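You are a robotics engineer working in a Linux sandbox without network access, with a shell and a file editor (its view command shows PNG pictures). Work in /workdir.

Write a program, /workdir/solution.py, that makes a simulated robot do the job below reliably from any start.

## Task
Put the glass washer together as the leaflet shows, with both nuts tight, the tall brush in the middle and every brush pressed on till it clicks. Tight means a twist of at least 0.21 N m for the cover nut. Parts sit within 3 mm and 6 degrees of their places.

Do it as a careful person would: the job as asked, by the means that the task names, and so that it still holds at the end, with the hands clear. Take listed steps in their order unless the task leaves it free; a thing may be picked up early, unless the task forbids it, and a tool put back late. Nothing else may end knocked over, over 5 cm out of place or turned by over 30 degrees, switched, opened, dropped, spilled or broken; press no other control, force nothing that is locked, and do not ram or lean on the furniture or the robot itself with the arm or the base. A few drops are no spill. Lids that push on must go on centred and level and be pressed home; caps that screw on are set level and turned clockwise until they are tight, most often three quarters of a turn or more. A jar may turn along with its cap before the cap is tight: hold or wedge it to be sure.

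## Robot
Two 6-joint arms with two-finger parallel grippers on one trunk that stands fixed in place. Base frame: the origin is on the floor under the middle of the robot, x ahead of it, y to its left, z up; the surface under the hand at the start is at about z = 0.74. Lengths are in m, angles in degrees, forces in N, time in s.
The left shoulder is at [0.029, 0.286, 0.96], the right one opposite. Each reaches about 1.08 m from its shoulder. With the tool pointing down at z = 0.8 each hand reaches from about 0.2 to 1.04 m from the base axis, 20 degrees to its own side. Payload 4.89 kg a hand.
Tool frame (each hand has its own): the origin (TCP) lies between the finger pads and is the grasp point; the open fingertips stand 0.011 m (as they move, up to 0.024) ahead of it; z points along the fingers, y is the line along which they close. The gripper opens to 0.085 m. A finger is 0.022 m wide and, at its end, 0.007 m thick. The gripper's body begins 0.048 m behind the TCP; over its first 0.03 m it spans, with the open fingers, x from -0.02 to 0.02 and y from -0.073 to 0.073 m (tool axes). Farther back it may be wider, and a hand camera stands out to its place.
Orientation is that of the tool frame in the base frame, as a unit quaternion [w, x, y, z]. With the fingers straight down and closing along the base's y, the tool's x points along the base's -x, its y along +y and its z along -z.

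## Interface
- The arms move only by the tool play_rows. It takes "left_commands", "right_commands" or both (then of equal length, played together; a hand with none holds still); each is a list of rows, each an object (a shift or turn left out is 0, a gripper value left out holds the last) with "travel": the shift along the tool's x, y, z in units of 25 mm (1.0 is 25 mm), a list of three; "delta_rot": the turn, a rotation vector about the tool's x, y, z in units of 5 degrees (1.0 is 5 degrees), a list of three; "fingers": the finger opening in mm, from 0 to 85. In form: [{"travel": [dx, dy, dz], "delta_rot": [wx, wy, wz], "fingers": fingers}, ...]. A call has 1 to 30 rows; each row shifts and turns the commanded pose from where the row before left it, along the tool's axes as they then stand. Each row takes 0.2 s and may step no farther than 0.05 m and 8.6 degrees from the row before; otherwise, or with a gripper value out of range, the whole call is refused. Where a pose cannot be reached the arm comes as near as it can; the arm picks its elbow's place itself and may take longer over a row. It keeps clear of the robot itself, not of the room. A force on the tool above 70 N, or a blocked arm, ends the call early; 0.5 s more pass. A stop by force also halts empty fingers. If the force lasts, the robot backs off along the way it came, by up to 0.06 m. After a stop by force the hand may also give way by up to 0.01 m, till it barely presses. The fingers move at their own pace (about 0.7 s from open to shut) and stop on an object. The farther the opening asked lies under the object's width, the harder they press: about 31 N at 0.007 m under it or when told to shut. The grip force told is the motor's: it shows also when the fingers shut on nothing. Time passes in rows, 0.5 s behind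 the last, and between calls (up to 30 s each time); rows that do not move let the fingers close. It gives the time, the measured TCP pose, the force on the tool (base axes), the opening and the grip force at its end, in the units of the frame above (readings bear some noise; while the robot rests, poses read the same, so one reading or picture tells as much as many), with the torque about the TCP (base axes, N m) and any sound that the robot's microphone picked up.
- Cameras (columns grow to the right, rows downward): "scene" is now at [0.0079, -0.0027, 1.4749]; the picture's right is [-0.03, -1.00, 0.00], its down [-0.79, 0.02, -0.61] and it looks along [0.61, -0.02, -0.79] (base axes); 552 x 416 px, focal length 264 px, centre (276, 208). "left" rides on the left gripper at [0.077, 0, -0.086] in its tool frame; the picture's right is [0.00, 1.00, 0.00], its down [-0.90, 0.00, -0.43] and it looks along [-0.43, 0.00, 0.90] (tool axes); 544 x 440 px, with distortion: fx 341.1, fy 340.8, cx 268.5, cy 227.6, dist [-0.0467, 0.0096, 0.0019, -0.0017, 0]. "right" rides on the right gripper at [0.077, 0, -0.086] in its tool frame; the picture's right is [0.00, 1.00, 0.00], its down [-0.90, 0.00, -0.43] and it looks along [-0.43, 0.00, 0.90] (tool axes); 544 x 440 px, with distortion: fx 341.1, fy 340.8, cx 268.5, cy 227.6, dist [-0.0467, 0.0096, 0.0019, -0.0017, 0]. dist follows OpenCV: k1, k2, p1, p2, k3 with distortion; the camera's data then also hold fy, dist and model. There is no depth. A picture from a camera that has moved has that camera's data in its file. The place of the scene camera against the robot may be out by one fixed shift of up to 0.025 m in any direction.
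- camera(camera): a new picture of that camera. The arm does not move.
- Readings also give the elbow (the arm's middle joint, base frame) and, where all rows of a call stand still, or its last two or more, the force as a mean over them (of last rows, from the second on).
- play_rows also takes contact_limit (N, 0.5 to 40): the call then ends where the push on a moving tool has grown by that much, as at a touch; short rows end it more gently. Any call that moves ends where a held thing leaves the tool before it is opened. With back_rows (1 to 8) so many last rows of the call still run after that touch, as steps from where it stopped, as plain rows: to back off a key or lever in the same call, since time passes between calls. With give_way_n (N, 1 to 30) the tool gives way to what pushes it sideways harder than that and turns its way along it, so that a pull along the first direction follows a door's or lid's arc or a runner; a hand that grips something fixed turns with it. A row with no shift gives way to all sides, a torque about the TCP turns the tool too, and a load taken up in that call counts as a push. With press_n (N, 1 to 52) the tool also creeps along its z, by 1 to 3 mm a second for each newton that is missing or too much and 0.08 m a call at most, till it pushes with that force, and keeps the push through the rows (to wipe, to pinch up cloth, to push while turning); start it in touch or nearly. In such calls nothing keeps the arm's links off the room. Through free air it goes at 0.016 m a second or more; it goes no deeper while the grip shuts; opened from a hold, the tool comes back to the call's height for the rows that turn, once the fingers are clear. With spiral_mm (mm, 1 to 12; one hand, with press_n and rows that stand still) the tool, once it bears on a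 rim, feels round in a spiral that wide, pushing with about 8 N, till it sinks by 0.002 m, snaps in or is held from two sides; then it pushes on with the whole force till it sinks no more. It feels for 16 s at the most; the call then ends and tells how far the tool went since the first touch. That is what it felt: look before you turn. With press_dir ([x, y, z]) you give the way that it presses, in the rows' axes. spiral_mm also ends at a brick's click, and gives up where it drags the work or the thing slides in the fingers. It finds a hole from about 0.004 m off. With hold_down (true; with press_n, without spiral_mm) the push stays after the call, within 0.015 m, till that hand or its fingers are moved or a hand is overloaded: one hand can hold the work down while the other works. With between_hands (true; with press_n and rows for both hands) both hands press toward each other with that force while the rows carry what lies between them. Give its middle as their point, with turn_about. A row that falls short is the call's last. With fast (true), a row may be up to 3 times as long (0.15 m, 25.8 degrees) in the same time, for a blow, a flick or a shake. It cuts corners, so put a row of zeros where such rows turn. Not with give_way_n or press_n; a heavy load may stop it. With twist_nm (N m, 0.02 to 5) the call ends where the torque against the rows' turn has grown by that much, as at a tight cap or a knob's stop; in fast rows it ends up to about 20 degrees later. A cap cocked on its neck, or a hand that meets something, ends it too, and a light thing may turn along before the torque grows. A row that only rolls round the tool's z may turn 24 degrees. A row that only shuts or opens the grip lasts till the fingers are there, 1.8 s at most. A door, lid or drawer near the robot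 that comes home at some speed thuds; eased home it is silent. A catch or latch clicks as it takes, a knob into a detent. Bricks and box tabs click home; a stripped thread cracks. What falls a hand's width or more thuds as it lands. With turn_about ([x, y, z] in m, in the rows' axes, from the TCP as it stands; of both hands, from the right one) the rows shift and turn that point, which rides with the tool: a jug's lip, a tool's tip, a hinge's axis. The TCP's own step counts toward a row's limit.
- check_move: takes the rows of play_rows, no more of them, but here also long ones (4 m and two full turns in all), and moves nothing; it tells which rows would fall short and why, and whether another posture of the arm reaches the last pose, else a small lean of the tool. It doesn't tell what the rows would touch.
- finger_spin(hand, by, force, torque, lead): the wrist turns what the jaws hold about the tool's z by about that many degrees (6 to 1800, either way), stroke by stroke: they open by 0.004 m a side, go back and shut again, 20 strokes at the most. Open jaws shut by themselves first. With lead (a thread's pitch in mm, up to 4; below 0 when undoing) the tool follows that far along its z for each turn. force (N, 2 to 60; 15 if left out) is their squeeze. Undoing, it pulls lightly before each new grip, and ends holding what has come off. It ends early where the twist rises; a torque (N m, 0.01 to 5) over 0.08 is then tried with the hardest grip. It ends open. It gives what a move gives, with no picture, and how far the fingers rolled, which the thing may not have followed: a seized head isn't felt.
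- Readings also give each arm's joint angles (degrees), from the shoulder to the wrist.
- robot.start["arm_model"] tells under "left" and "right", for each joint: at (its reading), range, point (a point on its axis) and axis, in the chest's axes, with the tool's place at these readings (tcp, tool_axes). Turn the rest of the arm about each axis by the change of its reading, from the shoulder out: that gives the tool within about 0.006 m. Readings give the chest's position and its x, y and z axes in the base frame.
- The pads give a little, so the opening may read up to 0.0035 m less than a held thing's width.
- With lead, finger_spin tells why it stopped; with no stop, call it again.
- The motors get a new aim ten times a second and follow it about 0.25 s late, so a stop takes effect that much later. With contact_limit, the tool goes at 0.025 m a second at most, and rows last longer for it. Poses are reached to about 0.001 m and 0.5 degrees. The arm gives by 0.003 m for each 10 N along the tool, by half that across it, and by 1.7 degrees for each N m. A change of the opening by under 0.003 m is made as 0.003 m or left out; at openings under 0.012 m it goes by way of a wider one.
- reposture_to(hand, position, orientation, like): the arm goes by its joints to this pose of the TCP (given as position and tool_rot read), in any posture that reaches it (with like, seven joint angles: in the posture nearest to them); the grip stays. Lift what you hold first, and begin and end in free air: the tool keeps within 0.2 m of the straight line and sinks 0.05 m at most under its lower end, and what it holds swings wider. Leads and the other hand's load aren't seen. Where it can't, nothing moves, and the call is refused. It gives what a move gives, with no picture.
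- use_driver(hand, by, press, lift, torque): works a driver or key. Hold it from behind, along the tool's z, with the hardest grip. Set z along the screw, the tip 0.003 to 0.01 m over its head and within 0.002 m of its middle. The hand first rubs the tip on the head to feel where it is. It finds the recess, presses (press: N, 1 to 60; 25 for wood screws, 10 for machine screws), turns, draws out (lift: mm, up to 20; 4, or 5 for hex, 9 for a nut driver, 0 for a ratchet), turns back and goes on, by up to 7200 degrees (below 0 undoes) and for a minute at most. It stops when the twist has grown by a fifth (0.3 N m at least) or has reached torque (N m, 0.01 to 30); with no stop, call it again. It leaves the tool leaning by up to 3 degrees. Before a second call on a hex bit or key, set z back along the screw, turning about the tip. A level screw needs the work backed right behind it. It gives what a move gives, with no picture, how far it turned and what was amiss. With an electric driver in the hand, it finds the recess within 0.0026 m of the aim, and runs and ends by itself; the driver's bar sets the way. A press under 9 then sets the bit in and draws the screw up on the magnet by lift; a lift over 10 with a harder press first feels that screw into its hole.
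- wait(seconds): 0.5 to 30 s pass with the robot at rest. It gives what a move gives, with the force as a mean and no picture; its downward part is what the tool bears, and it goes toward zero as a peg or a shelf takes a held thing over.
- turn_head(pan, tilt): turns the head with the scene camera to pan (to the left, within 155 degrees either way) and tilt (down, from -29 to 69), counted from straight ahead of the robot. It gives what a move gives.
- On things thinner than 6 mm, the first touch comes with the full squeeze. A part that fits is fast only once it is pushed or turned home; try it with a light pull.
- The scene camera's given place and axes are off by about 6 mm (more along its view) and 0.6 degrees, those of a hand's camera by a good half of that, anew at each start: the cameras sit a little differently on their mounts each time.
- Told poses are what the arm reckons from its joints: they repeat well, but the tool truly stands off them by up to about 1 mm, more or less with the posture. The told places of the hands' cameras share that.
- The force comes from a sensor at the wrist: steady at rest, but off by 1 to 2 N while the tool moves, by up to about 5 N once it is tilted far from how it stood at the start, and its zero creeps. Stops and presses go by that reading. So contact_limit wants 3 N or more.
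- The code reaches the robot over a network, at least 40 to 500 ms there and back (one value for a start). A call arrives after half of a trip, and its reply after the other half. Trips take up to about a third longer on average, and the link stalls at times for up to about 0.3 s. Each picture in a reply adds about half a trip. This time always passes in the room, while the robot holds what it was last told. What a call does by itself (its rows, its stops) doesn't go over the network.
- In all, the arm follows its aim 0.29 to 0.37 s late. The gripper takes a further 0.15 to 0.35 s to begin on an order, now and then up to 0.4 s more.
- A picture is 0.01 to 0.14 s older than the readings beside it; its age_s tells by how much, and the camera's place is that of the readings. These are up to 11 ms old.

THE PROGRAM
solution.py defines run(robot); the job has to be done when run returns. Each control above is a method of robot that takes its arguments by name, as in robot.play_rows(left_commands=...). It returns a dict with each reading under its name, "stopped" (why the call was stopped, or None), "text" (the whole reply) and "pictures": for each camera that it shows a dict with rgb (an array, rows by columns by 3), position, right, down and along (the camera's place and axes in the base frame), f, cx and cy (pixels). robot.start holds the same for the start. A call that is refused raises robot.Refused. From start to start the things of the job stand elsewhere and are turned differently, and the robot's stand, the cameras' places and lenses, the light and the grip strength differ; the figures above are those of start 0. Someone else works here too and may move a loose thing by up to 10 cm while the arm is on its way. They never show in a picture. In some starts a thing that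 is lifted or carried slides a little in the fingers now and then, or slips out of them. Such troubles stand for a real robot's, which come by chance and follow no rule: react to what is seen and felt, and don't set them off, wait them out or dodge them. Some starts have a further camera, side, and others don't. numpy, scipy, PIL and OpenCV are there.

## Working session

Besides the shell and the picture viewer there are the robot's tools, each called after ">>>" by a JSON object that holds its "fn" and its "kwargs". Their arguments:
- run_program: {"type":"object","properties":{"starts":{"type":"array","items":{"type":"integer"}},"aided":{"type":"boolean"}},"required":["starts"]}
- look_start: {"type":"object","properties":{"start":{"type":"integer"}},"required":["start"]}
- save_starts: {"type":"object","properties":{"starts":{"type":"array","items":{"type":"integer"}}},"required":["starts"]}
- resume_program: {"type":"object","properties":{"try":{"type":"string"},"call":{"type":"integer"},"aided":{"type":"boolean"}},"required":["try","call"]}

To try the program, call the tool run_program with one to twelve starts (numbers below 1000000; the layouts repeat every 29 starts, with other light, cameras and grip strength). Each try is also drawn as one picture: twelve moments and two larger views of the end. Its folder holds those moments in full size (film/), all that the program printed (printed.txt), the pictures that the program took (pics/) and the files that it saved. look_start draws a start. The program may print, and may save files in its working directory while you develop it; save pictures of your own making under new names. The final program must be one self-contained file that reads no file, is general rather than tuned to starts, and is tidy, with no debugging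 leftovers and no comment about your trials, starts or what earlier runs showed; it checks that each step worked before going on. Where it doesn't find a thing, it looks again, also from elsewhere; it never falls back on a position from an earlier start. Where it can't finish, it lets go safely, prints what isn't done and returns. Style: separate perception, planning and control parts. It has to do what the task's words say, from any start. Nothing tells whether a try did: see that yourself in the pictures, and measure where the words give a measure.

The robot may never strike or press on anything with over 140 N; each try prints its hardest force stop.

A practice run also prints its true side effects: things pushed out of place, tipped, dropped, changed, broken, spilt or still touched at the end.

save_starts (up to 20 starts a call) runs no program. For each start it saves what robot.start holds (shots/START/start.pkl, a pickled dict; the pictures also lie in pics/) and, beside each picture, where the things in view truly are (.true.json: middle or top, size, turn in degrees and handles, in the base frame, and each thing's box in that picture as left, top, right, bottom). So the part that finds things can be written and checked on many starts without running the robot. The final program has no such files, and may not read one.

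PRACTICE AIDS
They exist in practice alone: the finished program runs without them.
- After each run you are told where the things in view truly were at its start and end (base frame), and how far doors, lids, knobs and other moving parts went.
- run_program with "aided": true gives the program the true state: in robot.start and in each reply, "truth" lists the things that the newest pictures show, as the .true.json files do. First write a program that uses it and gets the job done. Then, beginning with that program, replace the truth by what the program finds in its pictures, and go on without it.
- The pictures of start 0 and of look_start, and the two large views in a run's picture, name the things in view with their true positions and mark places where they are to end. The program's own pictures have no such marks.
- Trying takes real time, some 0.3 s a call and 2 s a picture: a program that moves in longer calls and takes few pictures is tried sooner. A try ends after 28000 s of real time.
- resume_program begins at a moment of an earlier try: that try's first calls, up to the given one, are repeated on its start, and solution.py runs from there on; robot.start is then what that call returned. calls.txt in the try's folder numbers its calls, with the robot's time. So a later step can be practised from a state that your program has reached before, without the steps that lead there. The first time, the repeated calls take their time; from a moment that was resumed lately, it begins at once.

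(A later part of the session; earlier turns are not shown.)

>>> {"fn": "run_program", "kwargs": {"starts": [124,125,126,127,128,129,130,131,132,133,134,135]}}

```text
start 124: the program ran to its end; ended at 1261 s after 525 calls; force stops 0; side effects: none; picture: runs/030_start124/film.png
truly, at the start (base frame, m): glass washer base middle [0.666, 0.042, 0.767], turned 10.0 degrees; brush gear middle [0.443, 0.209, 0.769], turned -104.0 degrees; brush gear middle [0.852, -0.221, 0.769], turned -100.0 degrees; brush gear middle [0.498, 0.048, 0.769], turned 100.0 degrees; brush gear middle [0.465, -0.161, 0.769], turned 14.0 degrees; gear cover middle [0.679, 0.274, 0.753], turned -87.0 degrees; tall brush middle [0.669, -0.36, 0.766], turned 172.0 degrees; short brush middle [0.43, -0.452, 0.766], turned 138.0 degrees; short brush middle [0.585, -0.218, 0.766], turned -154.0 degrees; short brush middle [0.601, 0.441, 0.766], turned 82.0 degrees; short brush middle [0.456, 0.338, 0.766], turned 114.0 degrees; cover nut middle [0.751, -0.175, 0.749], turned -135.0 degrees; leaflet middle [0.905, 0.169, 0.873], turned -88.0 degrees
truly, at the end (base frame, m): glass washer base middle [0.666, 0.042, 0.767], turned 9.0 degrees; brush gear middle [0.722, 0.001, 0.789], turned -104.0 degrees; brush gear middle [0.609, 0.083, 0.789], turned 176.0 degrees; brush gear middle [0.624, -0.015, 0.789], turned 45.0 degrees; gear cover middle [0.666, 0.042, 0.785], turned 9.0 degrees; tall brush middle [0.666, 0.041, 0.878], turned -90.0 degrees; short brush middle [0.609, 0.083, 0.858], turned -104.0 degrees; short brush middle [0.706, 0.098, 0.858], turned -61.0 degrees; short brush middle [0.624, -0.015, 0.858], turned 120.0 degrees; short brush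 middle [0.722, 0.001, 0.858], turned 75.0 degrees; cover nut middle [0.592, 0.029, 0.785], turned 93.0 degrees; cover nut middle [0.74, 0.054, 0.785], turned 144.0 degrees
Looking again because the cover was not gripped.

start 125: the program ran to its end; ended at 1186 s after 522 calls; force stops 0; side effects: none; picture: runs/030_start125/film.png
truly, at the start (base frame, m): glass washer base middle [0.446, 0.037, 0.767], turned -88.0 degrees; brush gear middle [0.327, 0.206, 0.769], turned 6.0 degrees; brush gear middle [0.3, 0.315, 0.769], turned -100.0 degrees; brush gear middle [0.423, -0.148, 0.769], turned 150.0 degrees; brush gear middle [0.298, -0.186, 0.769], turned -124.0 degrees; brush gear middle [0.575, -0.265, 0.769], turned 26.0 degrees; gear cover middle [0.582, 0.273, 0.753], turned -82.0 degrees; tall brush middle [0.532, -0.128, 0.766], turned -171.0 degrees; short brush middle [0.453, -0.373, 0.766], turned -57.0 degrees; short brush middle [0.45, -0.256, 0.766], turned 158.0 degrees; short brush middle [0.628, 0.458, 0.766], turned 77.0 degrees; short brush middle [0.47, 0.459, 0.766], turned 116.0 degrees; cover nut middle [0.669, -0.166, 0.749], turned 45.0 degrees; cover nut middle [0.659, 0.055, 0.749], turned -97.0 degrees; leaflet middle [0.825, 0.161, 0.873], turned -93.0 degrees
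truly, at the end (base frame, m): glass washer base middle [0.445, 0.037, 0.767], turned -88.0 degrees; brush gear middle [0.446, 0.037, 0.789], turned 6.0 degrees; brush gear middle [0.398, -0.014, 0.789], turned -86.0 degrees; brush gear middle [0.497, -0.01, 0.789], turned 11.0 degrees; gear cover middle [0.445, 0.037, 0.785], turned -88.0 degrees; tall brush middle [0.446, 0.037, 0.878], turned -176.0 degrees; short brush middle [0.497, -0.01, 0.858], turned -105.0 degrees; short brush middle [0.394, 0.085, 0.858], turned -104.0 degrees; short brush middle [0.493, 0.088, 0.858], turned 120.0 degrees; short brush middle [0.398, -0.014, 0.858], turned 120.0 degrees; cover nut middle [0.449, -0.038, 0.785], turned -121.0 degrees
Looking again because the tall brush is not where it was seen.

start 126: the program ran to its end; ended at 1388 s after 635 calls; force stops 0; side effects: none; picture: runs/030_start126/film.png
truly, at the start (base frame, m): glass washer base middle [0.447, -0.075, 0.767], turned -97.0 degrees; brush gear middle [0.377, 0.113, 0.769], turned 14.0 degrees; brush gear middle [0.353, 0.238, 0.769], turned 26.0 degrees; brush gear middle [0.662, -0.255, 0.769], turned 166.0 degrees; brush gear middle [0.461, -0.587, 0.769], turned -178.0 degrees; brush gear middle [0.4, -0.351, 0.769], turned -153.0 degrees; gear cover middle [0.533, 0.196, 0.753], turned -91.0 degrees; tall brush middle [0.65, -0.421, 0.766], turned -31.0 degrees; short brush middle [0.418, -0.47, 0.766], turned 84.0 degrees; short brush middle [0.422, -0.244, 0.766], turned 20.0 degrees; short brush middle [0.64, 0.4, 0.766], turned -118.0 degrees; short brush middle [0.43, 0.407, 0.766], turned 168.0 degrees; cover nut middle [0.588, -0.044, 0.749], turned -90.0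 degrees; cover nut middle [0.673, 0.008, 0.749], turned 22.0 degrees; leaflet middle [0.824, 0.029, 0.873], turned -84.0 degrees
truly, at the end (base frame, m): glass washer base middle [0.445, -0.075, 0.767], turned -97.0 degrees; brush gear middle [0.489, -0.13, 0.789], turned 9.0 degrees; brush gear middle [0.5, -0.032, 0.789], turned -179.0 degrees; brush gear middle [0.445, -0.074, 0.789], turned -169.0 degrees; brush gear middle [0.391, -0.118, 0.789], turned -138.0 degrees; gear cover middle [0.445, -0.074, 0.785], turned -97.0 degrees; tall brush middle [0.445, -0.074, 0.878], turned -89.0 degrees; short brush middle [0.391, -0.118, 0.858], turned -74.0 degrees; short brush middle [0.5, -0.032, 0.858], turned -69.0 degrees; short brush middle [0.402, -0.019, 0.858], turned 48.0 degrees; short brush middle [0.489, -0.13, 0.858], turned -134.0 degrees; cover nut middle [0.437, -0.149, 0.785], turned -112.0 degrees
Looking again because the short brush has swung round between the pads.
Looking again because the left hand did not get there: stopped in row 9 (left hand): the held thing left the tool; the commanded pose is now the measured one.
Looking again because the left hand has lost the short brush.

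start 127: the program ran to its end; ended at 1332 s after 484 calls; force stops 0; side effects: none; picture: runs/030_start127/film.png
truly, at the start (base frame, m): glass washer base middle [0.515, -0.013, 0.767], turned -156.0 degrees; brush gear middle [0.309, 0.131, 0.769], turned 138.0 degrees; brush gear middle [0.331, 0.257, 0.769], turned 28.0 degrees; brush gear middle [0.309, -0.065, 0.769], turned -83.0 degrees; brush gear middle [0.421, -0.256, 0.769], turned 85.0 degrees; brush gear middle [0.323, -0.277, 0.769], turned 2.0 degrees; gear cover middle [0.582, 0.221, 0.753], turned -88.0 degrees; tall brush middle [0.538, -0.495, 0.766], turned -78.0 degrees; short brush middle [0.376, -0.491, 0.766], turned -70.0 degrees; short brush middle [0.447, -0.356, 0.766], turned -170.0 degrees; short brush middle [0.774, 0.345, 0.766], turned 65.0 degrees; short brush middle [0.526, 0.414, 0.766], turned 75.0 degrees; cover nut middle [0.561, -0.341, 0.749], turned -106.0 degrees; cover nut middle [0.633, -0.337, 0.749], turned -61.0 degrees; leaflet middle [0.817, -0.027, 0.873], turned -97.0 degrees
truly, at the end (base frame, m): glass washer base middle [0.515, -0.013, 0.767], turned -156.0 degrees; brush gear middle [0.515, -0.014, 0.789], turned 138.0 degrees; brush gear middle [0.58, -0.039, 0.789], turned 27.0 degrees; brush gear middle [0.489, -0.079, 0.789], turned -53.0 degrees; brush gear middle [0.54, 0.052, 0.789], turned 129.0 degrees; brush gear middle [0.449, 0.013, 0.789], turned 2.0 degrees; gear cover middle [0.516, -0.013, 0.785], turned 24.0 degrees; tall brush middle [0.515, -0.014, 0.878], turned -91.0 degrees; short brush middle [0.449, 0.013, 0.858], turned -84.0 degrees; short brush middle [0.58, -0.039, 0.858], turned -89.0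 degrees; short brush middle [0.54, 0.052, 0.858], turned 134.0 degrees; short brush middle [0.489, -0.079, 0.858], turned 135.0 degrees; cover nut middle [0.446, -0.043, 0.785], turned -173.0 degrees; cover nut middle [0.583, 0.017, 0.785], turned -143.0 degrees

start 128: the program ran to its end; ended at 1769 s after 788 calls; force stops 0; side effects: none; picture: runs/030_start128/film.png
truly, at the start (base frame, m): glass washer base middle [0.538, -0.161, 0.767], turned 7.0 degrees; brush gear middle [0.28, 0.154, 0.769], turned -79.0 degrees; brush gear middle [0.282, 0.022, 0.769], turned 179.0 degrees; brush gear middle [0.747, -0.286, 0.769], turned -25.0 degrees; brush gear middle [0.563, -0.472, 0.769], turned 175.0 degrees; brush gear middle [0.366, -0.397, 0.769], turned -123.0 degrees; gear cover middle [0.479, 0.061, 0.753], turned -88.0 degrees; tall brush middle [0.55, -0.556, 0.766], turned 132.0 degrees; short brush middle [0.42, -0.554, 0.766], turned 160.0 degrees; short brush middle [0.492, -0.388, 0.766], turned 174.0 degrees; short brush middle [0.639, 0.215, 0.766], turned 79.0 degrees; short brush middle [0.379, 0.274, 0.766], turned -137.0 degrees; cover nut middle [0.641, 0.019, 0.749], turned 130.0 degrees; cover nut middle [0.596, -0.332, 0.749], turned -14.0 degrees; leaflet middle [0.821, 0.001, 0.873], turned -98.0 degrees
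truly, at the end (base frame, m): glass washer base middle [0.537, -0.161, 0.767], turned 7.0 degrees; brush gear middle [0.482, -0.118, 0.789], turned -76.0 degrees; brush gear middle [0.58, -0.106, 0.789], turned 165.0 degrees; brush gear middle [0.593, -0.204, 0.789], turned -40.0 degrees; brush gear middle [0.494, -0.216, 0.789], turned 161.0 degrees; gear cover middle [0.538, -0.159, 0.785], turned 7.0 degrees; tall brush middle [0.537, -0.161, 0.878], turned -89.0 degrees; short brush middle [0.482, -0.118, 0.858], turned -105.0 degrees; short brush middle [0.494, -0.216, 0.858], turned -59.0 degrees; short brush middle [0.58, -0.106, 0.858], turned 119.0 degrees; short brush middle [0.593, -0.204, 0.858], turned 69.0 degrees; cover nut middle [0.612, -0.152, 0.785], turned 43.0 degrees; cover nut middle [0.463, -0.17, 0.785], turned -98.0 degrees
Looking again because the gear is not where it was seen.
Looking again because the left hand did not get there: stopped in row 14 (left hand): the held thing left the tool; the commanded pose is now the measured one.
Looking again because a part has fallen awry.

start 129: the program ran to its end; ended at 1223 s after 459 calls; force stops 0; side effects: none; picture: runs/030_start129/film.png
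truly, at the start (base frame, m): glass washer base middle [0.623, -0.053, 0.767], turned -96.0 degrees; brush gear middle [0.343, 0.027, 0.769], turned 82.0 degrees; brush gear middle [0.446, 0.151, 0.769], turned -12.0 degrees; brush gear middle [0.415, -0.087, 0.769], turned -9.0 degrees; brush gear middle [0.456, 0.025, 0.769], turned -114.0 degrees; brush gear middle [0.415, -0.273, 0.769], turned -130.0 degrees; gear cover middle [0.62, 0.176, 0.753], turned -92.0 degrees; tall brush middle [0.399, -0.433, 0.766], turned -17.0 degrees; short brush middle [0.597, -0.524, 0.766], turned -31.0 degrees; short brush middle [0.792, -0.312, 0.766], turned 114.0 degrees; short brush middle [0.673, 0.355, 0.798], turned -64.0 degrees; short brush middle [0.426, 0.315, 0.766], turned 23.0 degrees; cover nut middle [0.599, -0.304, 0.749], turned -44.0 degrees; cover nut middle [0.7, -0.437, 0.749], turned -13.0 degrees; leaflet middle [0.848, 0.042, 0.873], turned -88.0 degrees
truly, at the end (base frame, m): glass washer base middle [0.622, -0.053, 0.767], turned -96.0 degrees; brush gear middle [0.677, -0.009, 0.789], turned 97.0 degrees; brush gear middle [0.622, -0.053, 0.789], turned -12.0 degrees; brush gear middle [0.567, -0.097, 0.789], turned -100.0 degrees; brush gear middle [0.666, -0.108, 0.789], turned -144.0 degrees; gear cover middle [0.622, -0.052, 0.785], turned -96.0 degrees; tall brush middle [0.622, -0.053, 0.878], turned -89.0 degrees; short brush middle [0.567, -0.097, 0.858], turned -75.0 degrees; short brush middle [0.666, -0.108, 0.858], turned -121.0 degrees; short brush middle [0.578, 0.002, 0.858], turned -94.0 degrees; short brush middle [0.677, -0.009, 0.858], turned 105.0 degrees; cover nut middle [0.63, 0.022, 0.785], turned -65.0 degrees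; cover nut middle [0.614, -0.128, 0.785], turned -52.0 degrees

start 130: the program ran to its end; ended at 1251 s after 525 calls; force stops 0; side effects: none; picture: runs/030_start130/film.png
truly, at the start (base frame, m): glass washer base middle [0.488, 0.054, 0.767], turned 86.0 degrees; brush gear middle [0.549, 0.207, 0.769], turned -2.0 degrees; brush gear middle [0.535, 0.346, 0.769], turned 166.0 degrees; brush gear middle [0.684, -0.384, 0.769], turned -160.0 degrees; brush gear middle [0.733, 0.068, 0.769], turned -130.0 degrees; brush gear middle [0.4, -0.243, 0.769], turned -122.0 degrees; gear cover middle [0.726, 0.267, 0.753], turned -96.0 degrees; tall brush middle [0.802, -0.125, 0.766], turned -90.0 degrees; short brush middle [0.526, -0.357, 0.766], turned -59.0 degrees; short brush middle [0.601, -0.148, 0.766], turned -11.0 degrees; short brush middle [0.739, 0.438, 0.766], turned -99.0 degrees; short brush middle [0.56, 0.508, 0.766], turned -48.0 degrees; cover nut middle [0.633, 0.049, 0.749], turned -114.0 degrees; cover nut middle [0.728, -0.147, 0.749], turned -15.0 degrees
truly, at the end (base frame, m): glass washer base middle [0.488, 0.054, 0.767], turned 86.0 degrees; brush gear middle [0.488, 0.054, 0.789], turned -1.0 degrees; brush gear middle [0.541, 0.1, 0.789], turned -179.0 degrees; brush gear middle [0.534, 0.001, 0.789], turned -175.0 degrees; brush gear middle [0.435, 0.008, 0.789], turned -115.0 degrees; gear cover middle [0.487, 0.054, 0.785], turned -95.0 degrees; tall brush middle [0.488, 0.054, 0.878], turned -91.0 degrees; short brush middle [0.443, 0.107, 0.858], turned 176.0 degrees; short brush middle [0.541, 0.1, 0.858], turned -76.0 degrees; short brush middle [0.534, 0.001, 0.858], turned 61.0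 degrees; short brush middle [0.435, 0.008, 0.858], turned 104.0 degrees; cover nut middle [0.482, -0.02, 0.785], turned -135.0 degrees
Looking again because the fingers do not get round the short brush.

start 131: the program ran to its end; ended at 1292 s after 597 calls; force stops 0; side effects: none; picture: runs/030_start131/film.png
truly, at the start (base frame, m): glass washer base middle [0.46, 0.0, 0.767], turned -90.0 degrees; brush gear middle [0.318, 0.173, 0.769], turned -171.0 degrees; brush gear middle [0.288, 0.278, 0.769], turned 51.0 degrees; brush gear middle [0.587, -0.458, 0.769], turned 72.0 degrees; brush gear middle [0.55, -0.308, 0.769], turned 152.0 degrees; brush gear middle [0.664, -0.259, 0.769], turned -95.0 degrees; gear cover middle [0.567, 0.223, 0.753], turned -94.0 degrees; tall brush middle [0.402, -0.182, 0.818], turned -136.0 degrees; short brush middle [0.419, -0.335, 0.766], turned -170.0 degrees; short brush middle [0.518, -0.176, 0.766], turned -48.0 degrees; short brush middle [0.533, 0.448, 0.766], turned -76.0 degrees; short brush middle [0.361, 0.424, 0.766], turned -22.0 degrees; cover nut middle [0.618, 0.079, 0.749], turned 80.0 degrees; cover nut middle [0.673, -0.095, 0.749], turned -10.0 degrees; leaflet middle [0.789, 0.166, 0.873], turned -89.0 degrees
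truly, at the end (base frame, m): glass washer base middle [0.46, 0.0, 0.767], turned -90.0 degrees; brush gear middle [0.46, 0.0, 0.789], turned -171.0 degrees; brush gear middle [0.41, 0.05, 0.789], turned 62.0 degrees; brush gear middle [0.509, -0.049, 0.789], turned 137.0 degrees; brush gear middle [0.411, -0.049, 0.789], turned -80.0 degrees; gear cover middle [0.459, 0.001, 0.785], turned -90.0 degrees; tall brush middle [0.46, 0.0, 0.878], turned -136.0 degrees; short brush middle [0.51, 0.05, 0.858], turned -77.0 degrees; short brush middle [0.41, 0.05, 0.858], turned 86.0 degrees; short brush middle [0.509, -0.049, 0.858], turned 76.0 degrees; short brush middle [0.411, -0.049, 0.858], turned 110.0 degrees; cover nut middle [0.46, -0.075, 0.785], turned 58.0 degrees; cover nut middle [0.46, 0.075, 0.785], turned -30.0 degrees
Looking again because the left hand did not get there: stopped in row 13 (left hand): the held thing left the tool; the commanded pose is now the measured one.
Looking again because the short brush has swung round between the pads.

start 132: the program ran to its end; ended at 1347 s after 582 calls; force stops 0; side effects: none; picture: runs/030_start132/film.png
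truly, at the start (base frame, m): glass washer base middle [0.603, 0.0, 0.767], turned -6.0 degrees; brush gear middle [0.386, 0.022, 0.769], turned 160.0 degrees; brush gear middle [0.397, 0.309, 0.769], turned -12.0 degrees; brush gear middle [0.562, -0.164, 0.769], turned -177.0 degrees; brush gear middle [0.419, -0.102, 0.769], turned -177.0 degrees; brush gear middle [0.461, -0.36, 0.769], turned 69.0 degrees; gear cover middle [0.67, 0.225, 0.753], turned -87.0 degrees; tall brush middle [0.837, -0.181, 0.766], turned 8.0 degrees; short brush middle [0.66, -0.369, 0.766], turned -44.0 degrees; short brush middle [0.677, -0.165, 0.766], turned 36.0 degrees; short brush middle [0.679, 0.385, 0.766], turned -146.0 degrees; short brush middle [0.505, 0.472, 0.766], turned 32.0 degrees; cover nut middle [0.788, -0.326, 0.749], turned -103.0 degrees; cover nut middle [0.751, 0.009, 0.749], turned -173.0 degrees; leaflet middle [0.901, 0.129, 0.873], turned -86.0 degrees
truly, at the end (base frame, m): glass washer base middle [0.603, -0.001, 0.767], turned -6.0 degrees; brush gear middle [0.647, -0.056, 0.789], turned -30.0 degrees; brush gear middle [0.548, -0.045, 0.789], turned -162.0 degrees; brush gear middle [0.658, 0.042, 0.789], turned -162.0 degrees; brush gear middle [0.602, -0.001, 0.789], turned 68.0 degrees; gear cover middle [0.604, -0.001, 0.785], turned -6.0 degrees; tall brush middle [0.602, -0.001, 0.878], turned -90.0 degrees; short brush middle [0.658, 0.042, 0.858], turned -70.0 degrees; short brush middle [0.559, 0.053, 0.858], turned -132.0 degrees; short brush middle [0.548, -0.045, 0.858], turned 133.0 degrees; short brush middle [0.647, -0.056, 0.858], turned 61.0 degrees; cover nut middle [0.677, -0.009, 0.785], turned -62.0 degrees; cover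 nut middle [0.528, 0.007, 0.785], turned -132.0 degrees
Looking again because the short brush is not where it was seen.
Looking again because the short brush has swung round between the pads.

start 133: the program ran to its end; ended at 1341 s after 512 calls; force stops 0; side effects: none; picture: runs/030_start133/film.png
truly, at the start (base frame, m): glass washer base middle [0.443, 0.225, 0.767], turned 104.0 degrees; brush gear middle [0.724, 0.093, 0.769], turned 72.0 degrees; brush gear middle [0.447, 0.458, 0.769], turned -149.0 degrees; brush gear middle [0.492, 0.015, 0.769], turned -138.0 degrees; brush gear middle [0.611, 0.086, 0.769], turned 92.0 degrees; brush gear middle [0.556, -0.286, 0.769], turned 93.0 degrees; gear cover middle [0.67, 0.275, 0.753], turned -87.0 degrees; tall brush middle [0.711, -0.296, 0.766], turned 150.0 degrees; short brush middle [0.424, -0.249, 0.766], turned 138.0 degrees; short brush middle [0.735, -0.103, 0.766], turned 155.0 degrees; short brush middle [0.648, 0.426, 0.766], turned -39.0 degrees; short brush middle [0.605, 0.556, 0.766], turned 16.0 degrees; cover nut middle [0.609, -0.122, 0.749], turned -54.0 degrees; cover nut middle [0.635, -0.185, 0.749], turned 83.0 degrees
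truly, at the end (base frame, m): glass washer base middle [0.443, 0.225, 0.767], turned 104.0 degrees; brush gear middle [0.503, 0.188, 0.789], turned 72.0 degrees; brush gear middle [0.383, 0.261, 0.789], turned -143.0 degrees; brush gear middle [0.406, 0.165, 0.789], turned 123.0 degrees; gear cover middle [0.442, 0.224, 0.785], turned -76.0 degrees; tall brush middle [0.442, 0.225, 0.878], turned -90.0 degrees; short brush middle [0.479, 0.285, 0.858], turned -60.0 degrees; short brush middle [0.406, 0.165, 0.858], turned -61.0 degrees; short brush middle [0.383, 0.261, 0.858], turned 90.0 degrees; short brush middle [0.503, 0.188, 0.858], turned 91.0 degrees; cover nut middle [0.461, 0.152, 0.785], turned -77.0 degrees; cover nut middle [0.425, 0.298, 0.785], turned 70.0 degrees
Looking again because the gear is not where it was seen.

start 134: the program ran to its end; ended at 1414 s after 545 calls; force stops 0; side effects: none; picture: runs/030_start134/film.png
truly, at the start (base frame, m): glass washer base middle [0.46, -0.1, 0.767], turned -90.0 degrees; brush gear middle [0.628, 0.397, 0.769], turned 20.0 degrees; brush gear middle [0.335, 0.134, 0.769], turned -147.0 degrees; brush gear middle [0.773, -0.388, 0.769], turned 92.0 degrees; brush gear middle [0.422, -0.346, 0.769], turned 113.0 degrees; brush gear middle [0.293, -0.21, 0.769], turned -159.0 degrees; gear cover middle [0.547, 0.113, 0.753], turned -86.0 degrees; tall brush middle [0.528, -0.413, 0.766], turned -97.0 degrees; short brush middle [0.425, -0.486, 0.766], turned -78.0 degrees; short brush middle [0.624, -0.183, 0.766], turned 115.0 degrees; short brush middle [0.557, 0.277, 0.766], turned -148.0 degrees; short brush middle [0.34, 0.281, 0.766], turned 31.0 degrees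; cover nut middle [0.331, -0.105, 0.749], turned -86.0 degrees; cover nut middle [0.637, -0.394, 0.749], turned -25.0 degrees; leaflet middle [0.82, -0.057, 0.873], turned -81.0 degrees
truly, at the end (base frame, m): glass washer base middle [0.45, -0.109, 0.767], turned -88.0 degrees; brush gear middle [0.403, -0.16, 0.789], turned 38.0 degrees; brush gear middle [0.451, -0.109, 0.789], turned -144.0 degrees; brush gear middle [0.501, -0.157, 0.789], turned 80.0 degrees; brush gear middle [0.498, -0.058, 0.789], turned -141.0 degrees; gear cover middle [0.451, -0.108, 0.785], turned -88.0 degrees; tall brush middle [0.451, -0.109, 0.878], turned -90.0 degrees; short brush middle [0.501, -0.157, 0.858], turned -105.0 degrees; short brush middle [0.403, -0.16, 0.858], turned -74.0 degrees; short brush middle [0.498, -0.058, 0.858], turned -133.0 degrees; short brush middle [0.399, -0.062, 0.858], turned 76.0 degrees; cover nut middle [0.448, -0.034, 0.785], turned -109.0 degrees; cover nut middle [0.453, -0.184, 0.785], turned -53.0 degrees
Looking again because the cover does not sit in the fingers as it should.

start 135: the program ran to its end; ended at 1122 s after 491 calls; force stops 0; side effects: none; picture: runs/030_start135/film.png
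truly, at the start (base frame, m): glass washer base middle [0.416, -0.065, 0.767], turned -79.0 degrees; brush gear middle [0.325, 0.136, 0.769], turned -32.0 degrees; brush gear middle [0.482, 0.463, 0.769], turned 88.0 degrees; brush gear middle [0.589, -0.131, 0.769], turned 108.0 degrees; brush gear middle [0.565, -0.377, 0.769], turned -99.0 degrees; brush gear middle [0.34, -0.269, 0.769], turned 135.0 degrees; gear cover middle [0.538, 0.211, 0.753], turned -100.0 degrees; tall brush middle [0.704, -0.382, 0.766], turned 74.0 degrees; short brush middle [0.474, -0.309, 0.766], turned -98.0 degrees; short brush middle [0.722, -0.246, 0.766], turned 166.0 degrees; short brush middle [0.564, 0.371, 0.798], turned -103.0 degrees; short brush middle [0.349, 0.317, 0.766], turned -103.0 degrees; cover nut middle [0.574, -0.031, 0.749], turned 140.0 degrees; cover nut middle [0.672, -0.012, 0.749], turned -1.0 degrees; leaflet middle [0.826, 0.082, 0.873], turned -87.0 degrees
truly, at the end (base frame, m): glass washer base middle [0.415, -0.065, 0.767], turned -79.0 degrees; brush gear middle [0.473, -0.104, 0.789], turned 88.0 degrees; brush gear middle [0.376, -0.123, 0.789], turned 145.0 degrees; brush gear middle [0.357, -0.026, 0.789], turned -99.0 degrees; gear cover middle [0.414, -0.066, 0.785], turned -79.0 degrees; tall brush middle [0.415, -0.065, 0.878], turned -83.0 degrees; short brush middle [0.357, -0.026, 0.858], turned -91.0 degrees; short brush middle [0.454, -0.007, 0.858], turned -56.0 degrees; short brush middle [0.376, -0.123, 0.858], turned -71.0 degrees; short brush middle [0.473, -0.104, 0.858], turned 75.0 degrees; cover nut middle [0.43, -0.139, 0.785], turned 113.0 degrees; cover nut middle [0.4, 0.008, 0.785], turned -20.0 degrees
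```

```bash
cd /workdir; python dev/ends.py 030 124 125 126 127 128 129 130 131 132 133 134 135; cat dev/ends.py; ls dev; for s in 124 125 126 127 128 129 130 131 132 133 134 135; do echo "== $s"; cat runs/030_start$s/printed.txt; grep -c -i "snap\|click" runs/030_start$s/calls.txt; done; head -c 1500 runs/030_start134/calls.txt
```

```text
import sys,glob,cv2,numpy as np
ims=[]
for r in sys.argv[2:]:
    f=sorted(glob.glob(f'/workdir/runs/{sys.argv[1]}_start{r}/pics/*.png')+glob.glob(f'/workdir/runs/{sys.argv[1]}_start{r}/pics/*.jpg'))
    for g in (f[-1],):
        im=cv2.imread(g); cv2.putText(im,r,(8,30),0,1,(0,0,255),2); ims.append(cv2.resize(im,(408,330)))
while len(ims)%4: ims.append(np.zeros_like(ims[0]))
cv2.imwrite('/tmp/s.png',np.vstack([np.hstack(ims[k:k+4]) for k in range(0,len(ims),4)]))
build.py
cam0.py
collect.py
colstat.py
drops.py
dump.py
ends.py
fit0.py
he0_L.npy
he0_R.npy
hooks.py
layouts.pkl
layouts.py
lib.py
meas.py
sheet.py
stats.py
sub.py
sum.py
sum2.py
t_astray.py
t_c.py
t_c2.py
t_cal.py
t_cal2.py
t_cal3.py
t_case.py
t_g.py
t_held.py
t_held2.py
t_kit.py
t_kit2.py
t_leaf.py
t_leaf2.py
t_moved.py
t_paint.py
t_paint2.py
t_plan.py
t_survey.py
t_survey2.py
tmp_view.py
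unused.py
x_drop.py
x_reach.py
x_slip.py
xlib.py
== 124
Looking again because the cover was not gripped.
0
== 125
Looking again because the tall brush is not where it was seen.
0
== 126
Looking again because the short brush has swung round between the pads.
Looking again because the left hand did not get there: stopped in row 9 (left hand): the held thing left the tool; the commanded pose is now the measured one.
Looking again because the left hand has lost the short brush.
0
== 127
0
== 128
Looking again because the gear is not where it was seen.
Looking again because the left hand did not get there: stopped in row 14 (left hand): the held thing left the tool; the commanded pose is now the measured one.
Looking again because a part has fallen awry.
0
== 129
0
== 130
Looking again because the fingers do not get round the short brush.
0
== 131
Looking again because the left hand did not get there: stopped in row 13 (left hand): the held thing left the tool; the commanded pose is now the measured one.
Looking again because the short brush has swung round between the pads.
0
== 132
Looking again because the short brush is not where it was seen.
Looking again because the short brush has swung round between the pads.
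0
== 133
Looking again because the gear is not where it was seen.
0
== 134
Looking again because the cover does not sit in the fingers as it should.
0
== 135
0
1 1.7 s play_rows
2 2.9 s play_rows
3 3.2 s check_move
4 5.9 s play_rows
5 6.2 s check_move
6 9.3 s play_rows
7 9.5 s camera
8 9.9 s check_move
9 12.5 s play_rows
10 12.7 s camera
11 13.1 s check_move
12 15.8 s play_rows
13 16.1 s camera
14 16.5 s check_move
15 19.0 s play_rows
16 19.2 s camera
17 19.7 s check_move
18 23.2 s play_rows
19 23.5 s check_move
20 25.8 s play_rows
21 26.0 s camera
22 26.4 s check_move
23 29.1 s play_rows
24 29.4 s camera
25 29.8 s check_move
26 32.5 s play_rows
27 32.7 s camera
28 33.1 s check_move
29 35.7 s play_rows
30 35.9 s camera
31 46.4 s check_move
32 50.0 s play_rows
33 50.2 s camera
34 50.8 s check_move
35 54.5 s play_rows
36 54.7 s camera
37 55.2 s check_move
38 57.8 s play_rows
39 58.0 s camera
40 58.5 s check_move
41 61.9 s play_rows
42 62.1 s camera
43 62.6 s check_move
44 66.4 s play_rows
45 66.6 s camera
46 67.5 s check_move
47 72.6 s play_rows
48 73.1 s check_move
49 79.0 s play_rows
50 79.2 s camera
51 79.8 s check_move
52 83.5 s play_rows
53 83.7 s camera
54 84.2 s check_move
55 86.7 s play_rows
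56 86.9 s camera
57 87.4 s check_move
58 91.7 s play_rows
59 92.0 s camera
60 92.5 s check_move
61 96.2 s play_rows
62 96.5 s camera
63 126.8 s check_move
64 132.5 s play_rows
65 132.8 s camera
66 134.1 s play_rows
67 134.3 s check_move
68 137.3 s play_rows
69 139.0 s play_rows
70 139.2 s camera
71 140.7 s play_rows
72 142.2 s check_move
73 146.1 s play_rows
74 146.3 s camera
75 147.6 s play_rows
76 148.8 s play_rows
77 149.9 s play_rows
7
```

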